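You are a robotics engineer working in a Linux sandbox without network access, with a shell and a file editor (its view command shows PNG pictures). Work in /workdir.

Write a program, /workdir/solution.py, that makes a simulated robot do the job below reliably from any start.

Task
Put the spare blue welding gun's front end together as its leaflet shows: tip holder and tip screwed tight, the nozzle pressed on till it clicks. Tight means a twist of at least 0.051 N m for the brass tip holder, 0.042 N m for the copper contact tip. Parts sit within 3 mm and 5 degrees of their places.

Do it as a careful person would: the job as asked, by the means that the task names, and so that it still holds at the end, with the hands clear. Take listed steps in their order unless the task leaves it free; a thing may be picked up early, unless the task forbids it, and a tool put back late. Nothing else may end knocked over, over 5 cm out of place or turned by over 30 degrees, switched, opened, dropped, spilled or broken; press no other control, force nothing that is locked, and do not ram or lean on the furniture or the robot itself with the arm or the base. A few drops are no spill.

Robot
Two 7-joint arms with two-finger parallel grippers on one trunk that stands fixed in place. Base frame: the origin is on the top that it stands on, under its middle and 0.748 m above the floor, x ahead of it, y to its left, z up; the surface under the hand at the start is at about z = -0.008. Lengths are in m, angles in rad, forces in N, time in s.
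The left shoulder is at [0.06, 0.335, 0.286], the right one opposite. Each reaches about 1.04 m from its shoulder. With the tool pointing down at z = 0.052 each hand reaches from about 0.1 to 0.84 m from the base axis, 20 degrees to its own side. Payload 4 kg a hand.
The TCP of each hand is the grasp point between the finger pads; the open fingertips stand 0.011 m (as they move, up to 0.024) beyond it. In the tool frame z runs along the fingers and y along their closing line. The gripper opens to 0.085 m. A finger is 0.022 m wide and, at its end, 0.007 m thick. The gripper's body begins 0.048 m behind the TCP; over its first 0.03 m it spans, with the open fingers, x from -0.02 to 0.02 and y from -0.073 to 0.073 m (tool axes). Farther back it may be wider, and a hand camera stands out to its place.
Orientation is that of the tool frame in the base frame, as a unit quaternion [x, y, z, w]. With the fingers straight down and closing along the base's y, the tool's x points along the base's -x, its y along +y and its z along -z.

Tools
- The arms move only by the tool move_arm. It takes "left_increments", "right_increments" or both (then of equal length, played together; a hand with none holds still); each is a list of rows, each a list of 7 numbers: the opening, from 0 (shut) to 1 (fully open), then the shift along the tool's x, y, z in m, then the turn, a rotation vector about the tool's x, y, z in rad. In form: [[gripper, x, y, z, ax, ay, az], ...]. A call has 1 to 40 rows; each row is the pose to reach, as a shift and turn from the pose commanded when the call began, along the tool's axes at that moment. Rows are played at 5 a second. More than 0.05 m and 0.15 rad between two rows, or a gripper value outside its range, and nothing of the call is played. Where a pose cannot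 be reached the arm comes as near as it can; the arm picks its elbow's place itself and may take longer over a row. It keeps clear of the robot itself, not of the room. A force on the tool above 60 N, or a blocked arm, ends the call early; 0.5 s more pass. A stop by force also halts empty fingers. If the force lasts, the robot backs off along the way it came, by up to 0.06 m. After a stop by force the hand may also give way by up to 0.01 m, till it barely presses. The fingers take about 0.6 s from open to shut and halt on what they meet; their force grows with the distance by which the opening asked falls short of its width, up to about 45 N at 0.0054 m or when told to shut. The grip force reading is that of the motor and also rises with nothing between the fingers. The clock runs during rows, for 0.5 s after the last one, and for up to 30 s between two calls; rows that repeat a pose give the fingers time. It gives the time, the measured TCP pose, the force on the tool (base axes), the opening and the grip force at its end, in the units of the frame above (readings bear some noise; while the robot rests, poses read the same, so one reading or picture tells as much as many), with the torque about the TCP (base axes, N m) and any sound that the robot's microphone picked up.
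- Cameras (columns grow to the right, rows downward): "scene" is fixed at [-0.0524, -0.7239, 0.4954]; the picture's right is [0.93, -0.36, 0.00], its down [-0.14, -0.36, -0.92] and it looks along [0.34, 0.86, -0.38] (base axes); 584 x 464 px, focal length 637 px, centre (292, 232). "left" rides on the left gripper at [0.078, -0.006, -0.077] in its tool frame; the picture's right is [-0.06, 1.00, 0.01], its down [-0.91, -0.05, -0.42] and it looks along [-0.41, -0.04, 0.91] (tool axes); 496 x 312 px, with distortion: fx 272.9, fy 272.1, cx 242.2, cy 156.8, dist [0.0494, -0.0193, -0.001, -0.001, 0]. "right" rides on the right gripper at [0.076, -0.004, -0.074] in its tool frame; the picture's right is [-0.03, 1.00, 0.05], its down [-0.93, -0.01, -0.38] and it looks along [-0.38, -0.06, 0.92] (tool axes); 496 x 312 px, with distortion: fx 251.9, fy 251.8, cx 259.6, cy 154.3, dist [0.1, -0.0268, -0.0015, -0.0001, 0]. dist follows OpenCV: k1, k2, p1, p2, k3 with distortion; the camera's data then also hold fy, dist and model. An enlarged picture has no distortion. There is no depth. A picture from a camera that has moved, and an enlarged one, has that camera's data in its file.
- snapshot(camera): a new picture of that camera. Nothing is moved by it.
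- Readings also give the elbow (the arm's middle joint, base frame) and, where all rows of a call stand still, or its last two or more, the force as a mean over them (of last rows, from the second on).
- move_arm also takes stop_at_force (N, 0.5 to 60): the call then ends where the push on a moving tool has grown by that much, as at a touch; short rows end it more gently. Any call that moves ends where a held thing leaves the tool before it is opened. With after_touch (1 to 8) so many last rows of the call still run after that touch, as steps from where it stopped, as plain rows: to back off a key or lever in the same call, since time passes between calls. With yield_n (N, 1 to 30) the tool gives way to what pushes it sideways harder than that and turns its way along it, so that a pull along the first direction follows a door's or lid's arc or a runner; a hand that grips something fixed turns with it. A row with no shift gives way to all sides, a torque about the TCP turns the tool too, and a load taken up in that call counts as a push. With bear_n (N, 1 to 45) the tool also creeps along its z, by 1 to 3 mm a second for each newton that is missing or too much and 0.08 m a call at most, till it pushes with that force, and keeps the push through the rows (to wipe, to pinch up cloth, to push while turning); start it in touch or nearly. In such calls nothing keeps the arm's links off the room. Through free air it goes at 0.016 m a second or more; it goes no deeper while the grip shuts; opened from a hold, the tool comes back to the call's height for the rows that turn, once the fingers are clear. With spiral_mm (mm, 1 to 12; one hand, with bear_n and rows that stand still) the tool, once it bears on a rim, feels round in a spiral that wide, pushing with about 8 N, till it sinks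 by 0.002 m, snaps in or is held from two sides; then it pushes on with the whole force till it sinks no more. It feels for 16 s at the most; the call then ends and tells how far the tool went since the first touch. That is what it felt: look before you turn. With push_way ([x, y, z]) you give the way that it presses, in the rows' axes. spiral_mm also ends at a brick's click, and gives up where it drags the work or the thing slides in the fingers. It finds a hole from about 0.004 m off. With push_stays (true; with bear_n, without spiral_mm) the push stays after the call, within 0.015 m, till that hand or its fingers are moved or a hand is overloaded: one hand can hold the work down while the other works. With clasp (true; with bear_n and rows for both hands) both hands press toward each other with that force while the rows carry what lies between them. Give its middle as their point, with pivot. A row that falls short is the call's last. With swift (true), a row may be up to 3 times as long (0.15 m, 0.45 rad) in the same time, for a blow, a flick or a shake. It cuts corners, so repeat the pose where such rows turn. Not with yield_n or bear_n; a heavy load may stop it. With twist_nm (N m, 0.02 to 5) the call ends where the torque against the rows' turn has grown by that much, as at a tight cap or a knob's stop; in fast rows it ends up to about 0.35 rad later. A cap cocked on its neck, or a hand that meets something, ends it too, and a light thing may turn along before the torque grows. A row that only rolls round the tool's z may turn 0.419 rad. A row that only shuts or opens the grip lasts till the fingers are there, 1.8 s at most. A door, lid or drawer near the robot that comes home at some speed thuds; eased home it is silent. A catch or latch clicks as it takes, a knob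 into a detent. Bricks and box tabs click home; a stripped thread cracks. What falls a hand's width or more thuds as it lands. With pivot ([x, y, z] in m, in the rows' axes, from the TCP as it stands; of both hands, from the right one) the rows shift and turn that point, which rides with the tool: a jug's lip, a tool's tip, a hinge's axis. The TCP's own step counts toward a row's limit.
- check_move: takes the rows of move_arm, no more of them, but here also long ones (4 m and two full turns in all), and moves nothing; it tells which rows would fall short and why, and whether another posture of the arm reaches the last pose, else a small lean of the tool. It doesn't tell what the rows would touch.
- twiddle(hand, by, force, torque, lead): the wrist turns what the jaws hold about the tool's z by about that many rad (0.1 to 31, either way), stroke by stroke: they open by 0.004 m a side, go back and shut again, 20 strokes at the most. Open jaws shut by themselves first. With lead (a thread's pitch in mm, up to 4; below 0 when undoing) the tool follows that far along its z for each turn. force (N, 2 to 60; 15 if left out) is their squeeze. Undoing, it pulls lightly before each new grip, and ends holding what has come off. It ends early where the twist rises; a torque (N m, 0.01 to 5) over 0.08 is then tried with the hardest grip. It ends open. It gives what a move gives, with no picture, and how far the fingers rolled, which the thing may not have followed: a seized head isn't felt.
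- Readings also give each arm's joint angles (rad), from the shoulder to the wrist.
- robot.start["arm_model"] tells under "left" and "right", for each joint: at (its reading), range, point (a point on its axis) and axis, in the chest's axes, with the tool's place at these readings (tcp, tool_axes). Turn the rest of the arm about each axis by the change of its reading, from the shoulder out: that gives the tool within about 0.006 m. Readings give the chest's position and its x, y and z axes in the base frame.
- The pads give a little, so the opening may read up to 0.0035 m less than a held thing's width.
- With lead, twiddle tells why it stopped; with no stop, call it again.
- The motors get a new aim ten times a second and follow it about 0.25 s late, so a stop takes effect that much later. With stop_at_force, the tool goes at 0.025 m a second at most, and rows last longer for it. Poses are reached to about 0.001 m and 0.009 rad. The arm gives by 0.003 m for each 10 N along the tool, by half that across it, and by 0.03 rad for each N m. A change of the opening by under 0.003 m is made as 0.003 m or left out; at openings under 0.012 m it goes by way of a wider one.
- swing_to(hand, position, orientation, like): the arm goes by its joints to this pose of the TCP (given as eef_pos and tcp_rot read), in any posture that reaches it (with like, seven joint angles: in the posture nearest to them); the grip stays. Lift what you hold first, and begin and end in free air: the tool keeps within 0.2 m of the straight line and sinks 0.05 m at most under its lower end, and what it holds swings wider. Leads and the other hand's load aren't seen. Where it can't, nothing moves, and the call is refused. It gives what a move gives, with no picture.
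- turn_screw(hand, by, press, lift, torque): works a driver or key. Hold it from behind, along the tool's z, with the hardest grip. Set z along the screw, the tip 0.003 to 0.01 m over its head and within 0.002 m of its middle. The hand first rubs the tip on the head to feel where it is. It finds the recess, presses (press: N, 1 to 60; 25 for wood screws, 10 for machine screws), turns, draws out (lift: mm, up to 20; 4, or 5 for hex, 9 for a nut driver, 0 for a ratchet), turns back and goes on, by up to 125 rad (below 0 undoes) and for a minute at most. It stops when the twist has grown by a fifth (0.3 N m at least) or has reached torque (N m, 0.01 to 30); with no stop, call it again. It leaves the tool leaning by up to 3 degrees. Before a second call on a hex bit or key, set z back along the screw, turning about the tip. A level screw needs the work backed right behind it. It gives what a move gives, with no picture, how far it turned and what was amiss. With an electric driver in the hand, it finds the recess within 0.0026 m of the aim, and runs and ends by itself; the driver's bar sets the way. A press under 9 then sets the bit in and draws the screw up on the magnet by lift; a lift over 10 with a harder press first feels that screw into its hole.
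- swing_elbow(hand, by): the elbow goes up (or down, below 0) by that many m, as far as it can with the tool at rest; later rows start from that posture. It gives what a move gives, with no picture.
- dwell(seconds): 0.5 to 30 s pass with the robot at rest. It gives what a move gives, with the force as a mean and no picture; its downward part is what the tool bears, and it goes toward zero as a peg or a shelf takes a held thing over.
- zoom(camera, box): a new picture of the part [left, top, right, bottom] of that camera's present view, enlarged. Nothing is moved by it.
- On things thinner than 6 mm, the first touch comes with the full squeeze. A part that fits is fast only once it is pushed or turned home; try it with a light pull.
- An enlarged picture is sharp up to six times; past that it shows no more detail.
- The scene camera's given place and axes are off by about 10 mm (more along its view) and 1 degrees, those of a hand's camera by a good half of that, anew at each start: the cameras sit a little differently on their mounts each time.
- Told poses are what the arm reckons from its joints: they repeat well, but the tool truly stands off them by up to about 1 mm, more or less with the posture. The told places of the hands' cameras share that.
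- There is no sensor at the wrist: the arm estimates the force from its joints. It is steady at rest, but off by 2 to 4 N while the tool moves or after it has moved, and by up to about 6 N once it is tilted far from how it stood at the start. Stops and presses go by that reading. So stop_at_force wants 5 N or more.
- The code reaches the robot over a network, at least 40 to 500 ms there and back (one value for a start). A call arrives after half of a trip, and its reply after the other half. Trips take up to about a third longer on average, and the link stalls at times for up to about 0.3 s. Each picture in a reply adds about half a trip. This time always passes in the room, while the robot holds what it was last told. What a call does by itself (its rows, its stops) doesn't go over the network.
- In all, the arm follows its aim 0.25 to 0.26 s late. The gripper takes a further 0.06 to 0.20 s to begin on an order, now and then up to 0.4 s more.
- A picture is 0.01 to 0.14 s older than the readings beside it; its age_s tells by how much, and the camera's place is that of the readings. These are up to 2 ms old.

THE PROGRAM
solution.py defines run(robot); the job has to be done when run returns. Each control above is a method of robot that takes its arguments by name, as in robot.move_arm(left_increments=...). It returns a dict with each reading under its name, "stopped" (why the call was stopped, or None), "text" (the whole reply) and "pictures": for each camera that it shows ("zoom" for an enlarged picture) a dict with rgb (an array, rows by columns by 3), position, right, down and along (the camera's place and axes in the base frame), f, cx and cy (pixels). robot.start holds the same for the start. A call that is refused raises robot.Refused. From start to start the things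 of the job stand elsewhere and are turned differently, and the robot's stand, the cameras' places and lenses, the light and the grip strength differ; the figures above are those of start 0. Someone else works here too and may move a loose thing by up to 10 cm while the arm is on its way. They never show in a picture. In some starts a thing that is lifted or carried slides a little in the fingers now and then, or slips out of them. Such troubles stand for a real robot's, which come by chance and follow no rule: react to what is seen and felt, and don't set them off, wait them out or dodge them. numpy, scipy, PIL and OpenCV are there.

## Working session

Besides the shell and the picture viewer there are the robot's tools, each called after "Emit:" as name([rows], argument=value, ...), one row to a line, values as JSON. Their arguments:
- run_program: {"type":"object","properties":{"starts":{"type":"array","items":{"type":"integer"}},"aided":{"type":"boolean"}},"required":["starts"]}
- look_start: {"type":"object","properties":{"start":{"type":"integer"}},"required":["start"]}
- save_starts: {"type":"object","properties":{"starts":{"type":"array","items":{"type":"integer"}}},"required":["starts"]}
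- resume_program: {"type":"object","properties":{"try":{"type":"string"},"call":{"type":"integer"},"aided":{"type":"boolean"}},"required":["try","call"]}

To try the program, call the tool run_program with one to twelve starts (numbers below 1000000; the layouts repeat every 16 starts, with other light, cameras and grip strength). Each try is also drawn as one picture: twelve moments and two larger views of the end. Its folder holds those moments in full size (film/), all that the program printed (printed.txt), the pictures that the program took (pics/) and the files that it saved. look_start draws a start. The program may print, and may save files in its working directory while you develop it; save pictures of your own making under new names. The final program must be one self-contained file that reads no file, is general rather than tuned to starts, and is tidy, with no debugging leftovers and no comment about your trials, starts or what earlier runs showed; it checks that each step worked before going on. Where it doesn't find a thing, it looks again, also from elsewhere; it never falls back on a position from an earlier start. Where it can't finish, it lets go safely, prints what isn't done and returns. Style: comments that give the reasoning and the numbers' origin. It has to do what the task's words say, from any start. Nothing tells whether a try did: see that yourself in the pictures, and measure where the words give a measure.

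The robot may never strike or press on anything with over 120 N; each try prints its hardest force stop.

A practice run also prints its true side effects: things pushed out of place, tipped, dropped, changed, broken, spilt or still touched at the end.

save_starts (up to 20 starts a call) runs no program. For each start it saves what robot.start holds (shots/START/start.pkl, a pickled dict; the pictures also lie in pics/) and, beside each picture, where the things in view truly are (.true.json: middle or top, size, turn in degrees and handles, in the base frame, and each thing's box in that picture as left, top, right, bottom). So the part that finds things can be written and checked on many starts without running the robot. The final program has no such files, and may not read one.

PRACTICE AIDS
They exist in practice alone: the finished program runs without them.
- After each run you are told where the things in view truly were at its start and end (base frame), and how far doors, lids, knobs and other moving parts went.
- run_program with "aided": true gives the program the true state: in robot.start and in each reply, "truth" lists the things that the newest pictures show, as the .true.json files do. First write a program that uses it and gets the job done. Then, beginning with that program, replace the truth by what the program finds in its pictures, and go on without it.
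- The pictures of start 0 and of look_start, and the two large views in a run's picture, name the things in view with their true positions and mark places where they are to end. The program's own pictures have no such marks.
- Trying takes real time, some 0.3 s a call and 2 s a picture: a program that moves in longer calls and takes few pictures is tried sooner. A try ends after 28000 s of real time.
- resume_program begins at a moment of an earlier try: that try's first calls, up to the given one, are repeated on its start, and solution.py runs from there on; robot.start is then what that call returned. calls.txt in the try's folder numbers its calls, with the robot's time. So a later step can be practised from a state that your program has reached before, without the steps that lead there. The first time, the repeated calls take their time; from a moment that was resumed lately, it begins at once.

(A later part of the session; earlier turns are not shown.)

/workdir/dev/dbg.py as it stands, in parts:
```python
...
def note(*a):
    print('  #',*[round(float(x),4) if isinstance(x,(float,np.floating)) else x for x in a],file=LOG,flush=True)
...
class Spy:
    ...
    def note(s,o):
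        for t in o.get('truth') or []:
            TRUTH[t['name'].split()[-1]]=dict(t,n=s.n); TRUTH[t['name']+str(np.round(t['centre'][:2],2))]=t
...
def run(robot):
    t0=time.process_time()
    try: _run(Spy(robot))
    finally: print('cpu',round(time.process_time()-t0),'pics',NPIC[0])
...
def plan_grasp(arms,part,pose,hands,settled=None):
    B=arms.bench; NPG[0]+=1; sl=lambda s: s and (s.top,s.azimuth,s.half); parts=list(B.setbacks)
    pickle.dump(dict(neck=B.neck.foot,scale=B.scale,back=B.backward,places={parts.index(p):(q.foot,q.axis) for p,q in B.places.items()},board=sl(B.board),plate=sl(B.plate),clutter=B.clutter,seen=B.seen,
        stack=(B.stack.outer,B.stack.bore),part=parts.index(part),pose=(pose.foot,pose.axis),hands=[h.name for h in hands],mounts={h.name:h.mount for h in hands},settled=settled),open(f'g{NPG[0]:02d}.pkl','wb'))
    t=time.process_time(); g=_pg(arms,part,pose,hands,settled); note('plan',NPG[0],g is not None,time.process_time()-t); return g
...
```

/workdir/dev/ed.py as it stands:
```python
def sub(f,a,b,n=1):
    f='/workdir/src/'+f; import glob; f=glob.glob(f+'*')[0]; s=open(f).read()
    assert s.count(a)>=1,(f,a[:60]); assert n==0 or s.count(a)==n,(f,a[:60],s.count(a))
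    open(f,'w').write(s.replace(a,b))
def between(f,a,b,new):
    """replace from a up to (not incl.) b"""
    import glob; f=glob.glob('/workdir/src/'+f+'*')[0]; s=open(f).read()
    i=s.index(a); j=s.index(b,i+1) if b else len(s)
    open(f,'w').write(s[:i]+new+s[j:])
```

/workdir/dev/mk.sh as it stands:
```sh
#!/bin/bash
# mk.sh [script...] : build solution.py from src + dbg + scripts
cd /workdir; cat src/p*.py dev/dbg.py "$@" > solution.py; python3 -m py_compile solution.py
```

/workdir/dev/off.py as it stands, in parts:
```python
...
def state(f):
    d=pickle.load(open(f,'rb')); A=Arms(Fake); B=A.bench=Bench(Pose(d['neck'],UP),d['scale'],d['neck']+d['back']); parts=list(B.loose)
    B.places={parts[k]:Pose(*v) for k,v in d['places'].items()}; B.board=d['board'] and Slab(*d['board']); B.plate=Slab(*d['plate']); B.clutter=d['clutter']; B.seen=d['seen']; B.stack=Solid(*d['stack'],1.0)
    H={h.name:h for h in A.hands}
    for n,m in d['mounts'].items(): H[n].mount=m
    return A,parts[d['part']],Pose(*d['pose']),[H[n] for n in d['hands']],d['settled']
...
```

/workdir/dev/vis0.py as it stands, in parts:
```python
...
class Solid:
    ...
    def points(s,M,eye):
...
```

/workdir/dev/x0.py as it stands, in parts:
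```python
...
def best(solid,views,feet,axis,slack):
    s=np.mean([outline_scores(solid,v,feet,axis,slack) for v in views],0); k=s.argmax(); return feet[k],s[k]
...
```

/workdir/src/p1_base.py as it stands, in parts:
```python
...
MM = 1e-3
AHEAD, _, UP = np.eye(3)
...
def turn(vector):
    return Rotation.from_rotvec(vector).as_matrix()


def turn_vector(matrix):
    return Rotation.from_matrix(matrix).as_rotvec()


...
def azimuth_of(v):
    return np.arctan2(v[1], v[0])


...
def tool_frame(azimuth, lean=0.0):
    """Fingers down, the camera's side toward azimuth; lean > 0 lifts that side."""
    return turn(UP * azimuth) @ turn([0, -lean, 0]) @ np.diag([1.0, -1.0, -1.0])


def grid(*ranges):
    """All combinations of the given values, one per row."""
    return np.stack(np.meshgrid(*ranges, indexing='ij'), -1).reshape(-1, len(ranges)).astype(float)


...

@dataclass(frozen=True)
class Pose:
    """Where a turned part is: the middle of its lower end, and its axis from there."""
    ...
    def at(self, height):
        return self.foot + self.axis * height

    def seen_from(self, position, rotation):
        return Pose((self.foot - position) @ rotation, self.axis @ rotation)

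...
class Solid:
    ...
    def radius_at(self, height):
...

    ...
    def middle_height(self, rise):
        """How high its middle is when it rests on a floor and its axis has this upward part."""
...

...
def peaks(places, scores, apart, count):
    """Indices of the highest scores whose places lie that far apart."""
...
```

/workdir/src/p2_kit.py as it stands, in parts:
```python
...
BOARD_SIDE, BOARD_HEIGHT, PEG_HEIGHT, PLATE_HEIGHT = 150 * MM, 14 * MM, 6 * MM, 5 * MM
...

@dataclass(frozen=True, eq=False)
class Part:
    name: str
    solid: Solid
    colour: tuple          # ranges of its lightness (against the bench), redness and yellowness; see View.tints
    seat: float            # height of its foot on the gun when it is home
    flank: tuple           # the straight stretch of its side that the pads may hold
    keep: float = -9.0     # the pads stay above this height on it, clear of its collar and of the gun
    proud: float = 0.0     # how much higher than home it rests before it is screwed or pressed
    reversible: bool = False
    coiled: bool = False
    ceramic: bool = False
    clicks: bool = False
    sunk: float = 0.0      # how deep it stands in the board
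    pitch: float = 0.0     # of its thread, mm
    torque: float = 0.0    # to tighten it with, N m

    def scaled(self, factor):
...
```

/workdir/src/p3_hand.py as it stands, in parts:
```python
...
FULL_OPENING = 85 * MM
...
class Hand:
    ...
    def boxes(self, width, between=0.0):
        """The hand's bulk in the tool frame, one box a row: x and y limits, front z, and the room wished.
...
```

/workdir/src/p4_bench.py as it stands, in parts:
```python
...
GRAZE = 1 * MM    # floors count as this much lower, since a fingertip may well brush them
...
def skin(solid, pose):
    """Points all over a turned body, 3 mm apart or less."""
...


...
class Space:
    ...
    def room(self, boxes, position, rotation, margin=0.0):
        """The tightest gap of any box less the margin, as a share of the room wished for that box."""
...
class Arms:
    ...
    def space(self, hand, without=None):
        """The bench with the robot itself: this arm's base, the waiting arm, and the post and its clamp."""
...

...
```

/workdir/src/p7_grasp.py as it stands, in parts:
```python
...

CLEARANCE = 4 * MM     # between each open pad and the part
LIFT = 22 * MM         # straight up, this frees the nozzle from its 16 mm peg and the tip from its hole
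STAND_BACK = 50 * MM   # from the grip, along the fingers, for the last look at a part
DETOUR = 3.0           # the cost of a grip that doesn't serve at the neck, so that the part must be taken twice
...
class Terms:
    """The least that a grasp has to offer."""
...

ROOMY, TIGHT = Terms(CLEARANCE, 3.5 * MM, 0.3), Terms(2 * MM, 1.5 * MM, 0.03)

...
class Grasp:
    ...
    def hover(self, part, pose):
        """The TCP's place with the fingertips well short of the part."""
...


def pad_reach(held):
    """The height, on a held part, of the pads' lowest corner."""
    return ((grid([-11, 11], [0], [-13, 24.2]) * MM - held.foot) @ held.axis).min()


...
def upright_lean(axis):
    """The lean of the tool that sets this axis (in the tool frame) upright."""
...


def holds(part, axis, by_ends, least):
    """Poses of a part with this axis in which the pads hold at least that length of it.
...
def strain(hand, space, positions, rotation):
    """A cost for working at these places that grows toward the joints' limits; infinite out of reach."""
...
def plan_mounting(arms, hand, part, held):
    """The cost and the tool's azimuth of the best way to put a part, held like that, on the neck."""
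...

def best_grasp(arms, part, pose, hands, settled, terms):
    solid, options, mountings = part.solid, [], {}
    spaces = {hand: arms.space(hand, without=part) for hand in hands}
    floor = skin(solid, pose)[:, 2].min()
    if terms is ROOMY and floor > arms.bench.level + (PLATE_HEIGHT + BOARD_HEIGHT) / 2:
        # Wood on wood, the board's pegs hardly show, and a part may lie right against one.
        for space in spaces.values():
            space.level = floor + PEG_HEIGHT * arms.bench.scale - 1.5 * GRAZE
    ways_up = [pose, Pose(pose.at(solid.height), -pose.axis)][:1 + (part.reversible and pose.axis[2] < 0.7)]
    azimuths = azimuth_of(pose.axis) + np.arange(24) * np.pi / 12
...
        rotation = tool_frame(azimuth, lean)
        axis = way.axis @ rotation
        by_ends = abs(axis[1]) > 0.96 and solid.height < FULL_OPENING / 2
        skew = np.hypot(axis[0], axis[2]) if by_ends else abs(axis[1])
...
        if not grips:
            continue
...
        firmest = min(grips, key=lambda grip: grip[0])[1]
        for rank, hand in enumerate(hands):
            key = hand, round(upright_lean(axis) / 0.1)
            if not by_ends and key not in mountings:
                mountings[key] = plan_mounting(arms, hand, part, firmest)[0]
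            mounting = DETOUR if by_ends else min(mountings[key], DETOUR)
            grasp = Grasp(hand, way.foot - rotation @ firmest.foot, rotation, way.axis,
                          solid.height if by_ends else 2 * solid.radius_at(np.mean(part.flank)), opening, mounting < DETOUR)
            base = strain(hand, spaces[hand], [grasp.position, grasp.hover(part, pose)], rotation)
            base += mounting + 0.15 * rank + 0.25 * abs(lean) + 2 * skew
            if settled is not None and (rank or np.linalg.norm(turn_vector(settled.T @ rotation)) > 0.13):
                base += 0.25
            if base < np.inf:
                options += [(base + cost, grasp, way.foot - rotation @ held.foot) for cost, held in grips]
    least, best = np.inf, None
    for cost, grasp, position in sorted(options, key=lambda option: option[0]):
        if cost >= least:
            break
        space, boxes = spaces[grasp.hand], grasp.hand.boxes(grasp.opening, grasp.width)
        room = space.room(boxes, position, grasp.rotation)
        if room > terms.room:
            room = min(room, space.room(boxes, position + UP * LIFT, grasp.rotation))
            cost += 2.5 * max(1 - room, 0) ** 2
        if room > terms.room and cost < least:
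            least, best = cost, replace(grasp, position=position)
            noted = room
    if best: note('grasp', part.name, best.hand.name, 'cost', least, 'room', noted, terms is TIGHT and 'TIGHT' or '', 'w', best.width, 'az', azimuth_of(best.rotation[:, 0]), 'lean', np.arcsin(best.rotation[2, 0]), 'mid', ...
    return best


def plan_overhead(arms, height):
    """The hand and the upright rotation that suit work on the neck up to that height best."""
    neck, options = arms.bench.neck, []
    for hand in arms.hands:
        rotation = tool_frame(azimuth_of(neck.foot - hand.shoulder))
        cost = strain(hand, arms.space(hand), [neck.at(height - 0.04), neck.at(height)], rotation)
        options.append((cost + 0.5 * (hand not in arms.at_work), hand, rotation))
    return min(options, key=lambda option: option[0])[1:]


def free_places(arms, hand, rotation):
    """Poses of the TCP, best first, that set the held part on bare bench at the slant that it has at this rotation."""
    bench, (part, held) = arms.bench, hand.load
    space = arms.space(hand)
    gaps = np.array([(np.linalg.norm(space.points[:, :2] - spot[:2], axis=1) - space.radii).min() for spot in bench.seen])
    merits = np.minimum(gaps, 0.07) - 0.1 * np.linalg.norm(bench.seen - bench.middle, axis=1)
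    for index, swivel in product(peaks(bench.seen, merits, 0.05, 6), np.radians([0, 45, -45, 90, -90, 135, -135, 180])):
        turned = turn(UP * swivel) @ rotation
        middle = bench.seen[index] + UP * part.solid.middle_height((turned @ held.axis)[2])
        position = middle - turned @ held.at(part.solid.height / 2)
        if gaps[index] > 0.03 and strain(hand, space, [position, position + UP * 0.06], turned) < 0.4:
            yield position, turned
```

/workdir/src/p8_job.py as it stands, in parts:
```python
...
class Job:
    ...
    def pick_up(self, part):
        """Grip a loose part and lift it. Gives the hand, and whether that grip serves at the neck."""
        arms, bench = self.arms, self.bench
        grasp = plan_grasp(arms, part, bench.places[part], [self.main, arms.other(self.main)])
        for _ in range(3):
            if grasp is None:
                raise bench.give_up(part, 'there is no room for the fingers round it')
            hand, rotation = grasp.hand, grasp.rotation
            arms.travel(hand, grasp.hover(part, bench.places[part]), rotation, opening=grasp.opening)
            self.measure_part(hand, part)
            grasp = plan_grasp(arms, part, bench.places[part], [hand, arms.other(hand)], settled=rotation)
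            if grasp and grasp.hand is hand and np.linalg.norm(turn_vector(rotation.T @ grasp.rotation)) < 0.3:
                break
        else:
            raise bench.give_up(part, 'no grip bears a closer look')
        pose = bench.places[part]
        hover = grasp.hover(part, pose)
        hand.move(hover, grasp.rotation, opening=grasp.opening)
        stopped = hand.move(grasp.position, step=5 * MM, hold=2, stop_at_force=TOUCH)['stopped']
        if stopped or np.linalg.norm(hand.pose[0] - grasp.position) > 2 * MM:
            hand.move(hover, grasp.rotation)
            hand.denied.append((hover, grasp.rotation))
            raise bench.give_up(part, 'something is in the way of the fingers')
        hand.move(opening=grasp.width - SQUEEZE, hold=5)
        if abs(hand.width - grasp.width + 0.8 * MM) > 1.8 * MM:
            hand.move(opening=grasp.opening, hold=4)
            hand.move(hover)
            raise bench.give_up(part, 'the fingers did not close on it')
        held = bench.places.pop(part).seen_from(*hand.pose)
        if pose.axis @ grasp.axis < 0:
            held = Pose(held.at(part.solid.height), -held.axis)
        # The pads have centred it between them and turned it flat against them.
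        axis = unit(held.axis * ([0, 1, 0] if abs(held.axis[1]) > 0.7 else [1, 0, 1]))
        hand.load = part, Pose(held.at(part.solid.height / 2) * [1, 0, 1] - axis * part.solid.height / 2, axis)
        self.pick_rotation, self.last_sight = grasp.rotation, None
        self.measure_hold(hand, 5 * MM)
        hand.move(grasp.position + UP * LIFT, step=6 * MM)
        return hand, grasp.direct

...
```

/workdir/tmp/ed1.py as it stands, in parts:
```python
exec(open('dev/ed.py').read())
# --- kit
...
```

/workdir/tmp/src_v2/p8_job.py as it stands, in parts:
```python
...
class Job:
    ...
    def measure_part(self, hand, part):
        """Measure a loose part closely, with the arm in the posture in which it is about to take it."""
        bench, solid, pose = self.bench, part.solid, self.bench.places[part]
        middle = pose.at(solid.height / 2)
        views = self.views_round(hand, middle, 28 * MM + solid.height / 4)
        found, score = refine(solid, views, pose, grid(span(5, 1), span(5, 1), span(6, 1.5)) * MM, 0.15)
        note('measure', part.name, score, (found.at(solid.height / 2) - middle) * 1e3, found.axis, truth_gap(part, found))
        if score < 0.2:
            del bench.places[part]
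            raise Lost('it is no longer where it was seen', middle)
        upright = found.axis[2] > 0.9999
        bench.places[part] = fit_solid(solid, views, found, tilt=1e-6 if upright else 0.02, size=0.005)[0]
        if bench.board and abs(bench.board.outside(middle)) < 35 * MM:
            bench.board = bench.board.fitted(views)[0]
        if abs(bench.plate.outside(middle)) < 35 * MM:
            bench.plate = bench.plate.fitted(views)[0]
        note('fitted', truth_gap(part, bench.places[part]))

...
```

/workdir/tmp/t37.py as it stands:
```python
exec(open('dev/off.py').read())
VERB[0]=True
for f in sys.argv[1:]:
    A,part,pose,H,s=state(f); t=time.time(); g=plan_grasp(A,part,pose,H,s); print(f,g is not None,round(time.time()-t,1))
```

```bash
cd /workdir && cat > tmp/t31.py <<'E'
exec(open('dev/off.py').read())
def rooms(sp,boxes,p,R): return np.array([sp.room(boxes[k:k+1],p,R) for k in range(len(boxes))])
def why(f,leans=(0,8,-8,18,-18,28,-28,38,-38,-44,48,58,66)):
    A,part,pose,H,_=state(f); solid=part.solid; out=[]
    for hand in H:
      sp=A.space(hand,without=part)
      for az,lean in product(azimuth_of(pose.axis)+np.arange(24)*np.pi/12,np.radians(leans)):
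        R=tool_frame(az,lean); axis=pose.axis@R; be=abs(axis[1])>.96
        if abs(axis[1])>.3 and not be: continue
        g=holds(part,axis,be,1.5*MM)
        if not g: continue
        op=2*solid.radius*np.hypot(axis[0],axis[2])+solid.height*abs(axis[1])+4*MM; w=solid.height if be else 2*solid.radius_at(np.mean(part.flank))
        bx=hand.boxes(op,w); best=(-999,)
        for c,h in g[::3]:
            p=pose.foot-R@h.foot; r=sp.room(bx,p,R)
            if r>best[0]: best=(r,p,c)
        G=Grasp(hand,best[1],R,pose.axis,w,op,True)
        st=strain(hand,sp,[best[1],G.hover(part,pose)],R)
        out.append((best[0],hand.name,be,round(np.degrees(az))%360,round(np.degrees(lean)),round(st,2),round(best[2],2),rooms(sp,bx,best[1],R).round(1).clip(-1,2),'lift',round(sp.room(bx,best[1]+UP*LIFT,R),2)))
    out.sort(key=lambda o:-o[0]); print(f)
    for o in out[:5]+[o for o in out if o[5]<9][:5]: print(round(o[0],2),*o[1:])
for f in sys.argv[1:]: why(f)
E
python3 tmp/t31.py runs/025_start52/g09.pkl
```

```text
runs/025_start52/g09.pkl
-0.0 right False 255 -44 inf 0.85 [ 0.6 -0.   0.4  1.1  1.4  2.   1.2  1.4  1.4  0.   0.3  0.9] lift 0.22
-0.01 left True 330 -38 0.04 1.3 [ 2.   2.   1.9  2.   0.   0.9  0.9  1.1  1.7  0.2  0.1 -0. ] lift -1.68
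-0.02 right False 240 -38 inf 2.41 [ 0.8  1.2  0.3  2.   0.9  1.3  0.6  0.5  0.6 -0.   1.8  1.9] lift -0.79
-0.02 right False 255 -38 inf 1.13 [ 0.3  0.1  0.2  1.3  1.6  1.8  1.   1.   0.8 -0.   0.9  2. ] lift -0.14
-0.02 right True 330 -18 0.08 0.42 [ 0.1  0.2  1.6  0.2  0.5  1.   0.4  0.3 -0.  -0.   1.7  0.4] lift -0.15
-0.01 left True 330 -38 0.04 1.3 [ 2.   2.   1.9  2.   0.   0.9  0.9  1.1  1.7  0.2  0.1 -0. ] lift -1.68
-0.02 right True 330 -18 0.08 0.42 [ 0.1  0.2  1.6  0.2  0.5  1.   0.4  0.3 -0.  -0.   1.7  0.4] lift -0.15
-0.02 right True 330 -28 0.08 0.42 [ 0.6  0.5  1.7  0.4  1.   1.5  1.2  1.2  1.  -0.   1.2  0.8] lift -0.02
-0.02 right True 150 18 0.13 0.39 [ 1.5  1.6  1.3  2.   0.   0.6  0.1 -0.  -0.   1.4 -0.   0.6] lift -0.65
-0.02 right True 150 28 0.15 0.25 [ 0.7  0.7  1.3  1.3  0.   0.6  0.4  0.5  0.4  2.  -0.   0.8] lift -0.57
```

```bash
cd /workdir && cat > tmp/ed2.py <<'E'
exec(open('dev/ed.py').read())
between('p7',"def best_grasp(","def plan_overhead",'''def best_grasp(arms, part, pose, hands, settled, terms):
    solid, options = part.solid, []
    spaces = {hand: arms.space(hand, without=part) for hand in hands}
    floor = skin(solid, pose)[:, 2].min()
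    if terms is ROOMY and floor > arms.bench.level + (PLATE_HEIGHT + BOARD_HEIGHT) / 2:
        # Wood on wood, the board's pegs hardly show, and a part may lie right against one.
        for space in spaces.values():
            space.level = floor + PEG_HEIGHT * arms.bench.scale - 1.5 * GRAZE
    ways_up = [pose, Pose(pose.at(solid.height), -pose.axis)][:1 + (part.reversible and pose.axis[2] < 0.7)]
    azimuths = azimuth_of(pose.axis) + np.arange(24) * np.pi / 12
    for azimuth, lean, way in product(azimuths, np.radians([0, 8, -8, 18, -18, 28, -28, 38, -38, 48, 58]), ways_up):
        rotation = tool_frame(azimuth, lean)
        axis = way.axis @ rotation
        by_ends = abs(axis[1]) > 0.96 and solid.height < FULL_OPENING / 2
        skew = np.hypot(axis[0], axis[2]) if by_ends else abs(axis[1])
        grips = holds(part, axis, by_ends, terms.contact) if skew < 0.3 else []
        width = solid.height if by_ends else 2 * solid.radius_at(np.mean(part.flank))
        opening = 2 * solid.radius * np.hypot(axis[0], axis[2]) + solid.height * abs(axis[1]) + 2 * terms.clearance
        for rank, hand in enumerate(hands if grips else ()):
            firmest = min(grips, key=lambda grip: grip[0])[1]
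            grasp = Grasp(hand, way.foot - rotation @ firmest.foot, rotation, way, width, opening, not by_ends)
            base = 0.15 * rank + 0.25 * abs(lean) + 2 * skew
            if settled is not None and (rank or np.linalg.norm(turn_vector(settled.T @ rotation)) > 0.13):
                base += 0.25
            options += [(base + cost, grasp, way.foot - rotation @ held.foot) for cost, held in grips]

    # The costs that take long to work out are added only for options that may still win.
    mountings, efforts, least, best = {}, {}, np.inf, None
    for cost, grasp, position in sorted(options, key=lambda option: option[0]):
        if cost >= least:
            break
        hand, rotation, space = grasp.hand, grasp.rotation, spaces[grasp.hand]
        if grasp not in efforts:
            held = grasp.pose.seen_from(grasp.position, rotation)
            key = hand, round(upright_lean(held.axis) / 0.1), grasp.direct
            if key not in mountings:
                mountings[key] = min(plan_mounting(arms, hand, part, held)[0], DETOUR) if grasp.direct else DETOUR
            efforts[grasp] = mountings[key], strain(hand, space, [grasp.position, grasp.hover(part)], rotation)
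        cost += sum(efforts[grasp])
        boxes, room = hand.boxes(grasp.opening, grasp.width) if cost < least else None, 1.0
        for place in (position, position + UP * LIFT):
            if room > terms.room and cost + 2.5 * (1 - room) ** 2 < least:
                room = min(room, space.room(boxes, place, rotation))
        if room > terms.room and cost + 2.5 * (1 - room) ** 2 < least:
            least, best = cost + 2.5 * (1 - room) ** 2, replace(grasp, position=position, direct=efforts[grasp][0] < DETOUR)
            noted = room
    if best: note('grasp', part.name, best.hand.name, 'cost', least, 'room', noted, terms is TIGHT and 'TIGHT' or '', 'w', best.width, 'az', azimuth_of(best.rotation[:, 0]), 'lean', np.arcsin(best.rotation[2, 0]), 'mid', (pose.at(solid.height / 2) - best.position) @ best.rotation * 1e3, best.direct)
    return best


''')
between('p7',"@dataclass(frozen=True)\nclass Grasp:","def pad_reach",'''@dataclass(frozen=True, eq=False)
class Grasp:
    hand: Hand
    position: np.ndarray
    rotation: np.ndarray
    pose: Pose         # of the part, counted from the end that is to go onto the neck first
    width: float       # of the part between the pads
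    opening: float
    direct: bool       # whether the part can go onto the neck in this grip

    def hover(self, part):
        """The TCP's place with the fingertips well short of the part."""
        nearest = ((skin(part.solid, self.pose) - self.position) @ self.rotation[:, 2]).min()
        return self.position - self.rotation[:, 2] * (STAND_BACK + max(10 * MM - nearest, 0))


''')
sub('p8',"grasp.hover(part, bench.places[part])","grasp.hover(part)")
sub('p8',"        pose = bench.places[part]\n        hover = grasp.hover(part, pose)\n","        hover = grasp.hover(part)\n")
sub('p8',"""        held = bench.places.pop(part).seen_from(*hand.pose)
        if pose.axis @ grasp.axis < 0:
            held = Pose(held.at(part.solid.height), -held.axis)
""","""        del bench.places[part]
        held = grasp.pose.seen_from(*hand.pose)
""")
between('p7',"def free_places(",None,'''def free_places(arms, hand, rotation):
    """Poses of the TCP, best first, that set the held part on bare bench at the slant that it has at this rotation."""
    bench, (part, held) = arms.bench, hand.load
    space, boxes = arms.space(hand), hand.boxes(hand.width + 2.5 * CLEARANCE)
    # The hand grows wider toward the wrist, so the taller a thing is, the farther it has to be.
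    reaches = space.radii + 0.5 * np.minimum(space.points[:, 2] - bench.level, 0.14)
    gaps = np.array([(np.linalg.norm(space.points[:, :2] - spot[:2], axis=1) - reaches).min() for spot in bench.seen])
    merits = np.minimum(gaps, 0.06) - 0.1 * np.linalg.norm(bench.seen - bench.middle, axis=1) - (bench.seen[:, 0] < 0.12)
    for index, swivel in product(peaks(bench.seen, merits, 0.05, 8), np.radians([0, 45, -45, 90, -90, 135, -135, 180])):
        turned = turn(UP * swivel) @ rotation
        middle = bench.seen[index] + UP * part.solid.middle_height((turned @ held.axis)[2])
        position = middle - turned @ held.at(part.solid.height / 2)
        if (gaps[index] > 0.015 and space.room(boxes, position + UP * 5 * MM, turned) > 0.8
                and strain(hand, space, [position, position + UP * 0.06], turned) < 0.4):
            yield position, turned
''')
E
python3 tmp/ed2.py; python3 tmp/t37.py runs/025_start53/g04.pkl runs/025_start59/g06.pkl runs/025_start59/g16.pkl runs/025_start52/g08.pkl runs/025_start52/g06.pkl runs/025_start51/g01.pkl runs/025_start52/g01.pkl; dev/mk.sh
```

```text
  # grasp insulator right cost 3.0082 room 0.5295 TIGHT w 0.0193 az 1.4613 lean 0.6632 mid [-10.  -0.  24.] True
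runs/025_start53/g04.pkl True 15.0
  # grasp spring right cost 1.5304 room 0.6206 TIGHT w 0.018 az 0.5527 lean -0.3142 mid [ 8. -0. 20.] True
runs/025_start59/g06.pkl True 31.0
  # grasp tip holder right cost 3.6952 room 0.8379  w 0.0289 az 0.9225 lean 0.0 mid [ 0.  0. 24.] False
runs/025_start59/g16.pkl True 3.9
  # grasp tip holder right cost 5.3541 room 0.4872  w 0.0276 az -1.4376 lean 0.1396 mid [ 6.  0. 25.] False
runs/025_start52/g08.pkl True 9.8
  # grasp spring right cost 0.7786 room 1.0 TIGHT w 0.0171 az 1.4932 lean 0.0 mid [ 0.  0. 22.] True
runs/025_start52/g06.pkl True 16.1
  # grasp heat shield left cost 1.4857 room 0.6473  w 0.0285 az -1.309 lean 0.1396 mid [-8. -0. 24.] True
runs/025_start51/g01.pkl True 12.4
  # grasp heat shield right cost 1.0271 room 0.9244  w 0.0266 az -0.2618 lean -0.3142 mid [ 4. -0. 22.] True
runs/025_start52/g01.pkl True 7.0
```

```bash
cd /workdir && python3 - <<'E'
exec(open('dev/off.py').read())
import cProfile,pstats
A,part,pose,H,s=state('runs/025_start52/g06.pkl'); print(pose,A.bench.level,skin(part.solid,pose)[:,2].min())
for lean in (0,):
    R=tool_frame(1.49,lean); g=holds(part,pose.axis@R,False,3.5*MM); print([(round(c,2),round(pad_reach(h)*1e3,1)) for c,h in g if abs(h.at(.0065)[0])<1e-3])
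A,part,pose,H,s=state('runs/025_start52/g01.pkl')
cProfile.run('plan_grasp(A,part,pose,H,s)','tmp/prof'); pstats.Stats('tmp/prof').sort_stats('cumtime').print_stats(10)
E
```

```text
Pose(foot=array([0.3462, 0.0152, 0.0121]), axis=array([0., 0., 1.])) -0.002667690926674543 0.012067485076792681
[(np.float64(0.32), np.float64(-8.8)), (np.float64(0.32), np.float64(-7.8)), (np.float64(0.32), np.float64(-6.8)), (np.float64(0.31), np.float64(-5.8)), (np.float64(0.31), np.float64(-4.8)), (np.float64(0.31), np.float64(-3.8)), (np.float64(0.31), np.float64(-2.8)), (np.float64(0.33), np.float64(-1.8)), (np.float64(0.35), np.float64(-0.8)), (np.float64(0.39), np.float64(0.2)), (np.float64(0.44), np.float64(1.2)), (np.float64(0.5), np.float64(2.2)), (np.float64(0.58), np.float64(3.2)), (np.float64(0.69), np.float64(4.2)), (np.float64(0.85), np.float64(5.2))]
Tue Jan  5 07:40:15 2027    tmp/prof

         7828755 function calls in 8.661 seconds

   Ordered by: cumulative time
   List reduced from 220 to 10 due to restriction <10>

   ncalls  tottime  percall  cumtime  percall filename:lineno(function)
        1    0.000    0.000    8.661    8.661 {built-in method builtins.exec}
        1    0.000    0.000    8.661    8.661 <string>:1(<module>)
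        1    0.000    0.000    8.661    8.661 /workdir/src/p7_grasp.py:112(plan_grasp)
        1    0.000    0.000    8.661    8.661 {built-in method builtins.next}
        2    0.009    0.005    8.661    4.331 /workdir/src/p7_grasp.py:114(<genexpr>)
        1    0.224    0.224    8.652    8.652 /workdir/src/p7_grasp.py:117(best_grasp)
    20282    3.250    0.000    3.526    0.000 /workdir/src/p4_bench.py:158(room)
      975    0.012    0.000    2.610    0.003 /workdir/src/p7_grasp.py:76(strain)
     2397    0.189    0.000    2.421    0.001 /workdir/src/p3_hand.py:90(posture)
       22    0.005    0.000    1.763    0.080 /workdir/src/p7_grasp.py:96(plan_mounting)
```

```bash
cd /workdir && cat > tmp/ed3.py <<'E'
exec(open('dev/ed.py').read())
sub('p7',"Terms(CLEARANCE, 3.5 * MM, 0.3)","Terms(CLEARANCE, 2.3 * MM, 0.3)")
sub('p7',"Terms(2 * MM, 1.5 * MM, 0.03)","Terms(2 * MM, 1.2 * MM, 0.03)")
sub('p7',"""    floor = skin(solid, pose)[:, 2].min()
    if terms is ROOMY and floor > arms.bench.level + (PLATE_HEIGHT + BOARD_HEIGHT) / 2:
        # Wood on wood, the board's pegs hardly show, and a part may lie right against one.
        for space in spaces.values():
            space.level = floor + PEG_HEIGHT * arms.bench.scale - 1.5 * GRAZE
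""","""    floor = skin(solid, pose)[:, 2].min() + part.sunk * (pose.axis[2] > 0.7)
    if terms is ROOMY and floor > arms.bench.level + (PLATE_HEIGHT + BOARD_HEIGHT) / 2:
        # Wood on wood, the board's pegs hardly show, and a part may lie right against one.
        floor += PEG_HEIGHT * arms.bench.scale
""")
sub('p7',"        width = solid.height if by_ends","        grips = [(cost, held) for cost, held in grips if way.foot[2] + ((PAD - held.foot) @ rotation[2]).min() > floor]\n        width = solid.height if by_ends")
sub('p7',"((grid([-11, 11], [0], [-13, 24.2]) * MM - held.foot) @ held.axis)","((PAD - held.foot) @ held.axis)")
sub('p7',"CLEARANCE = 4 * MM ","PAD = grid([-11, 11], [0], [-13, 24.2]) * MM    # its corners, in the tool frame\nCLEARANCE = 4 * MM ")
E
python3 tmp/ed3.py; python3 tmp/t37.py runs/025_start53/g04.pkl runs/025_start59/g16.pkl runs/025_start52/g08.pkl runs/025_start52/g06.pkl runs/025_start51/g01.pkl runs/025_start52/g01.pkl; dev/mk.sh
```

```text
  # grasp insulator right cost 3.246 room 0.3227  w 0.0193 az 1.4613 lean 0.6632 mid [-10.  -0.  23.] True
runs/025_start53/g04.pkl True 4.1
  # grasp tip holder right cost 3.6943 room 0.8379  w 0.0289 az 0.9225 lean 0.0 mid [ 0.  0. 24.] False
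runs/025_start59/g16.pkl True 0.2
  # grasp tip holder left cost 5.1609 room 0.8118  w 0.0276 az 1.1804 lean 0.6632 mid [-8. -0. 24.] False
runs/025_start52/g08.pkl True 0.8
  # grasp spring right cost 1.1915 room 1.0  w 0.0171 az 1.4932 lean 0.0 mid [ 0.  0. 24.] True
runs/025_start52/g06.pkl True 0.4
  # grasp heat shield left cost 1.0859 room 1.0  w 0.0285 az -1.309 lean 0.1396 mid [-6.  0. 24.] True
runs/025_start51/g01.pkl True 1.1
  # grasp heat shield right cost 1.0214 room 0.9244  w 0.0266 az -0.2618 lean -0.3142 mid [ 4. -0. 22.] True
runs/025_start52/g01.pkl True 3.0
```

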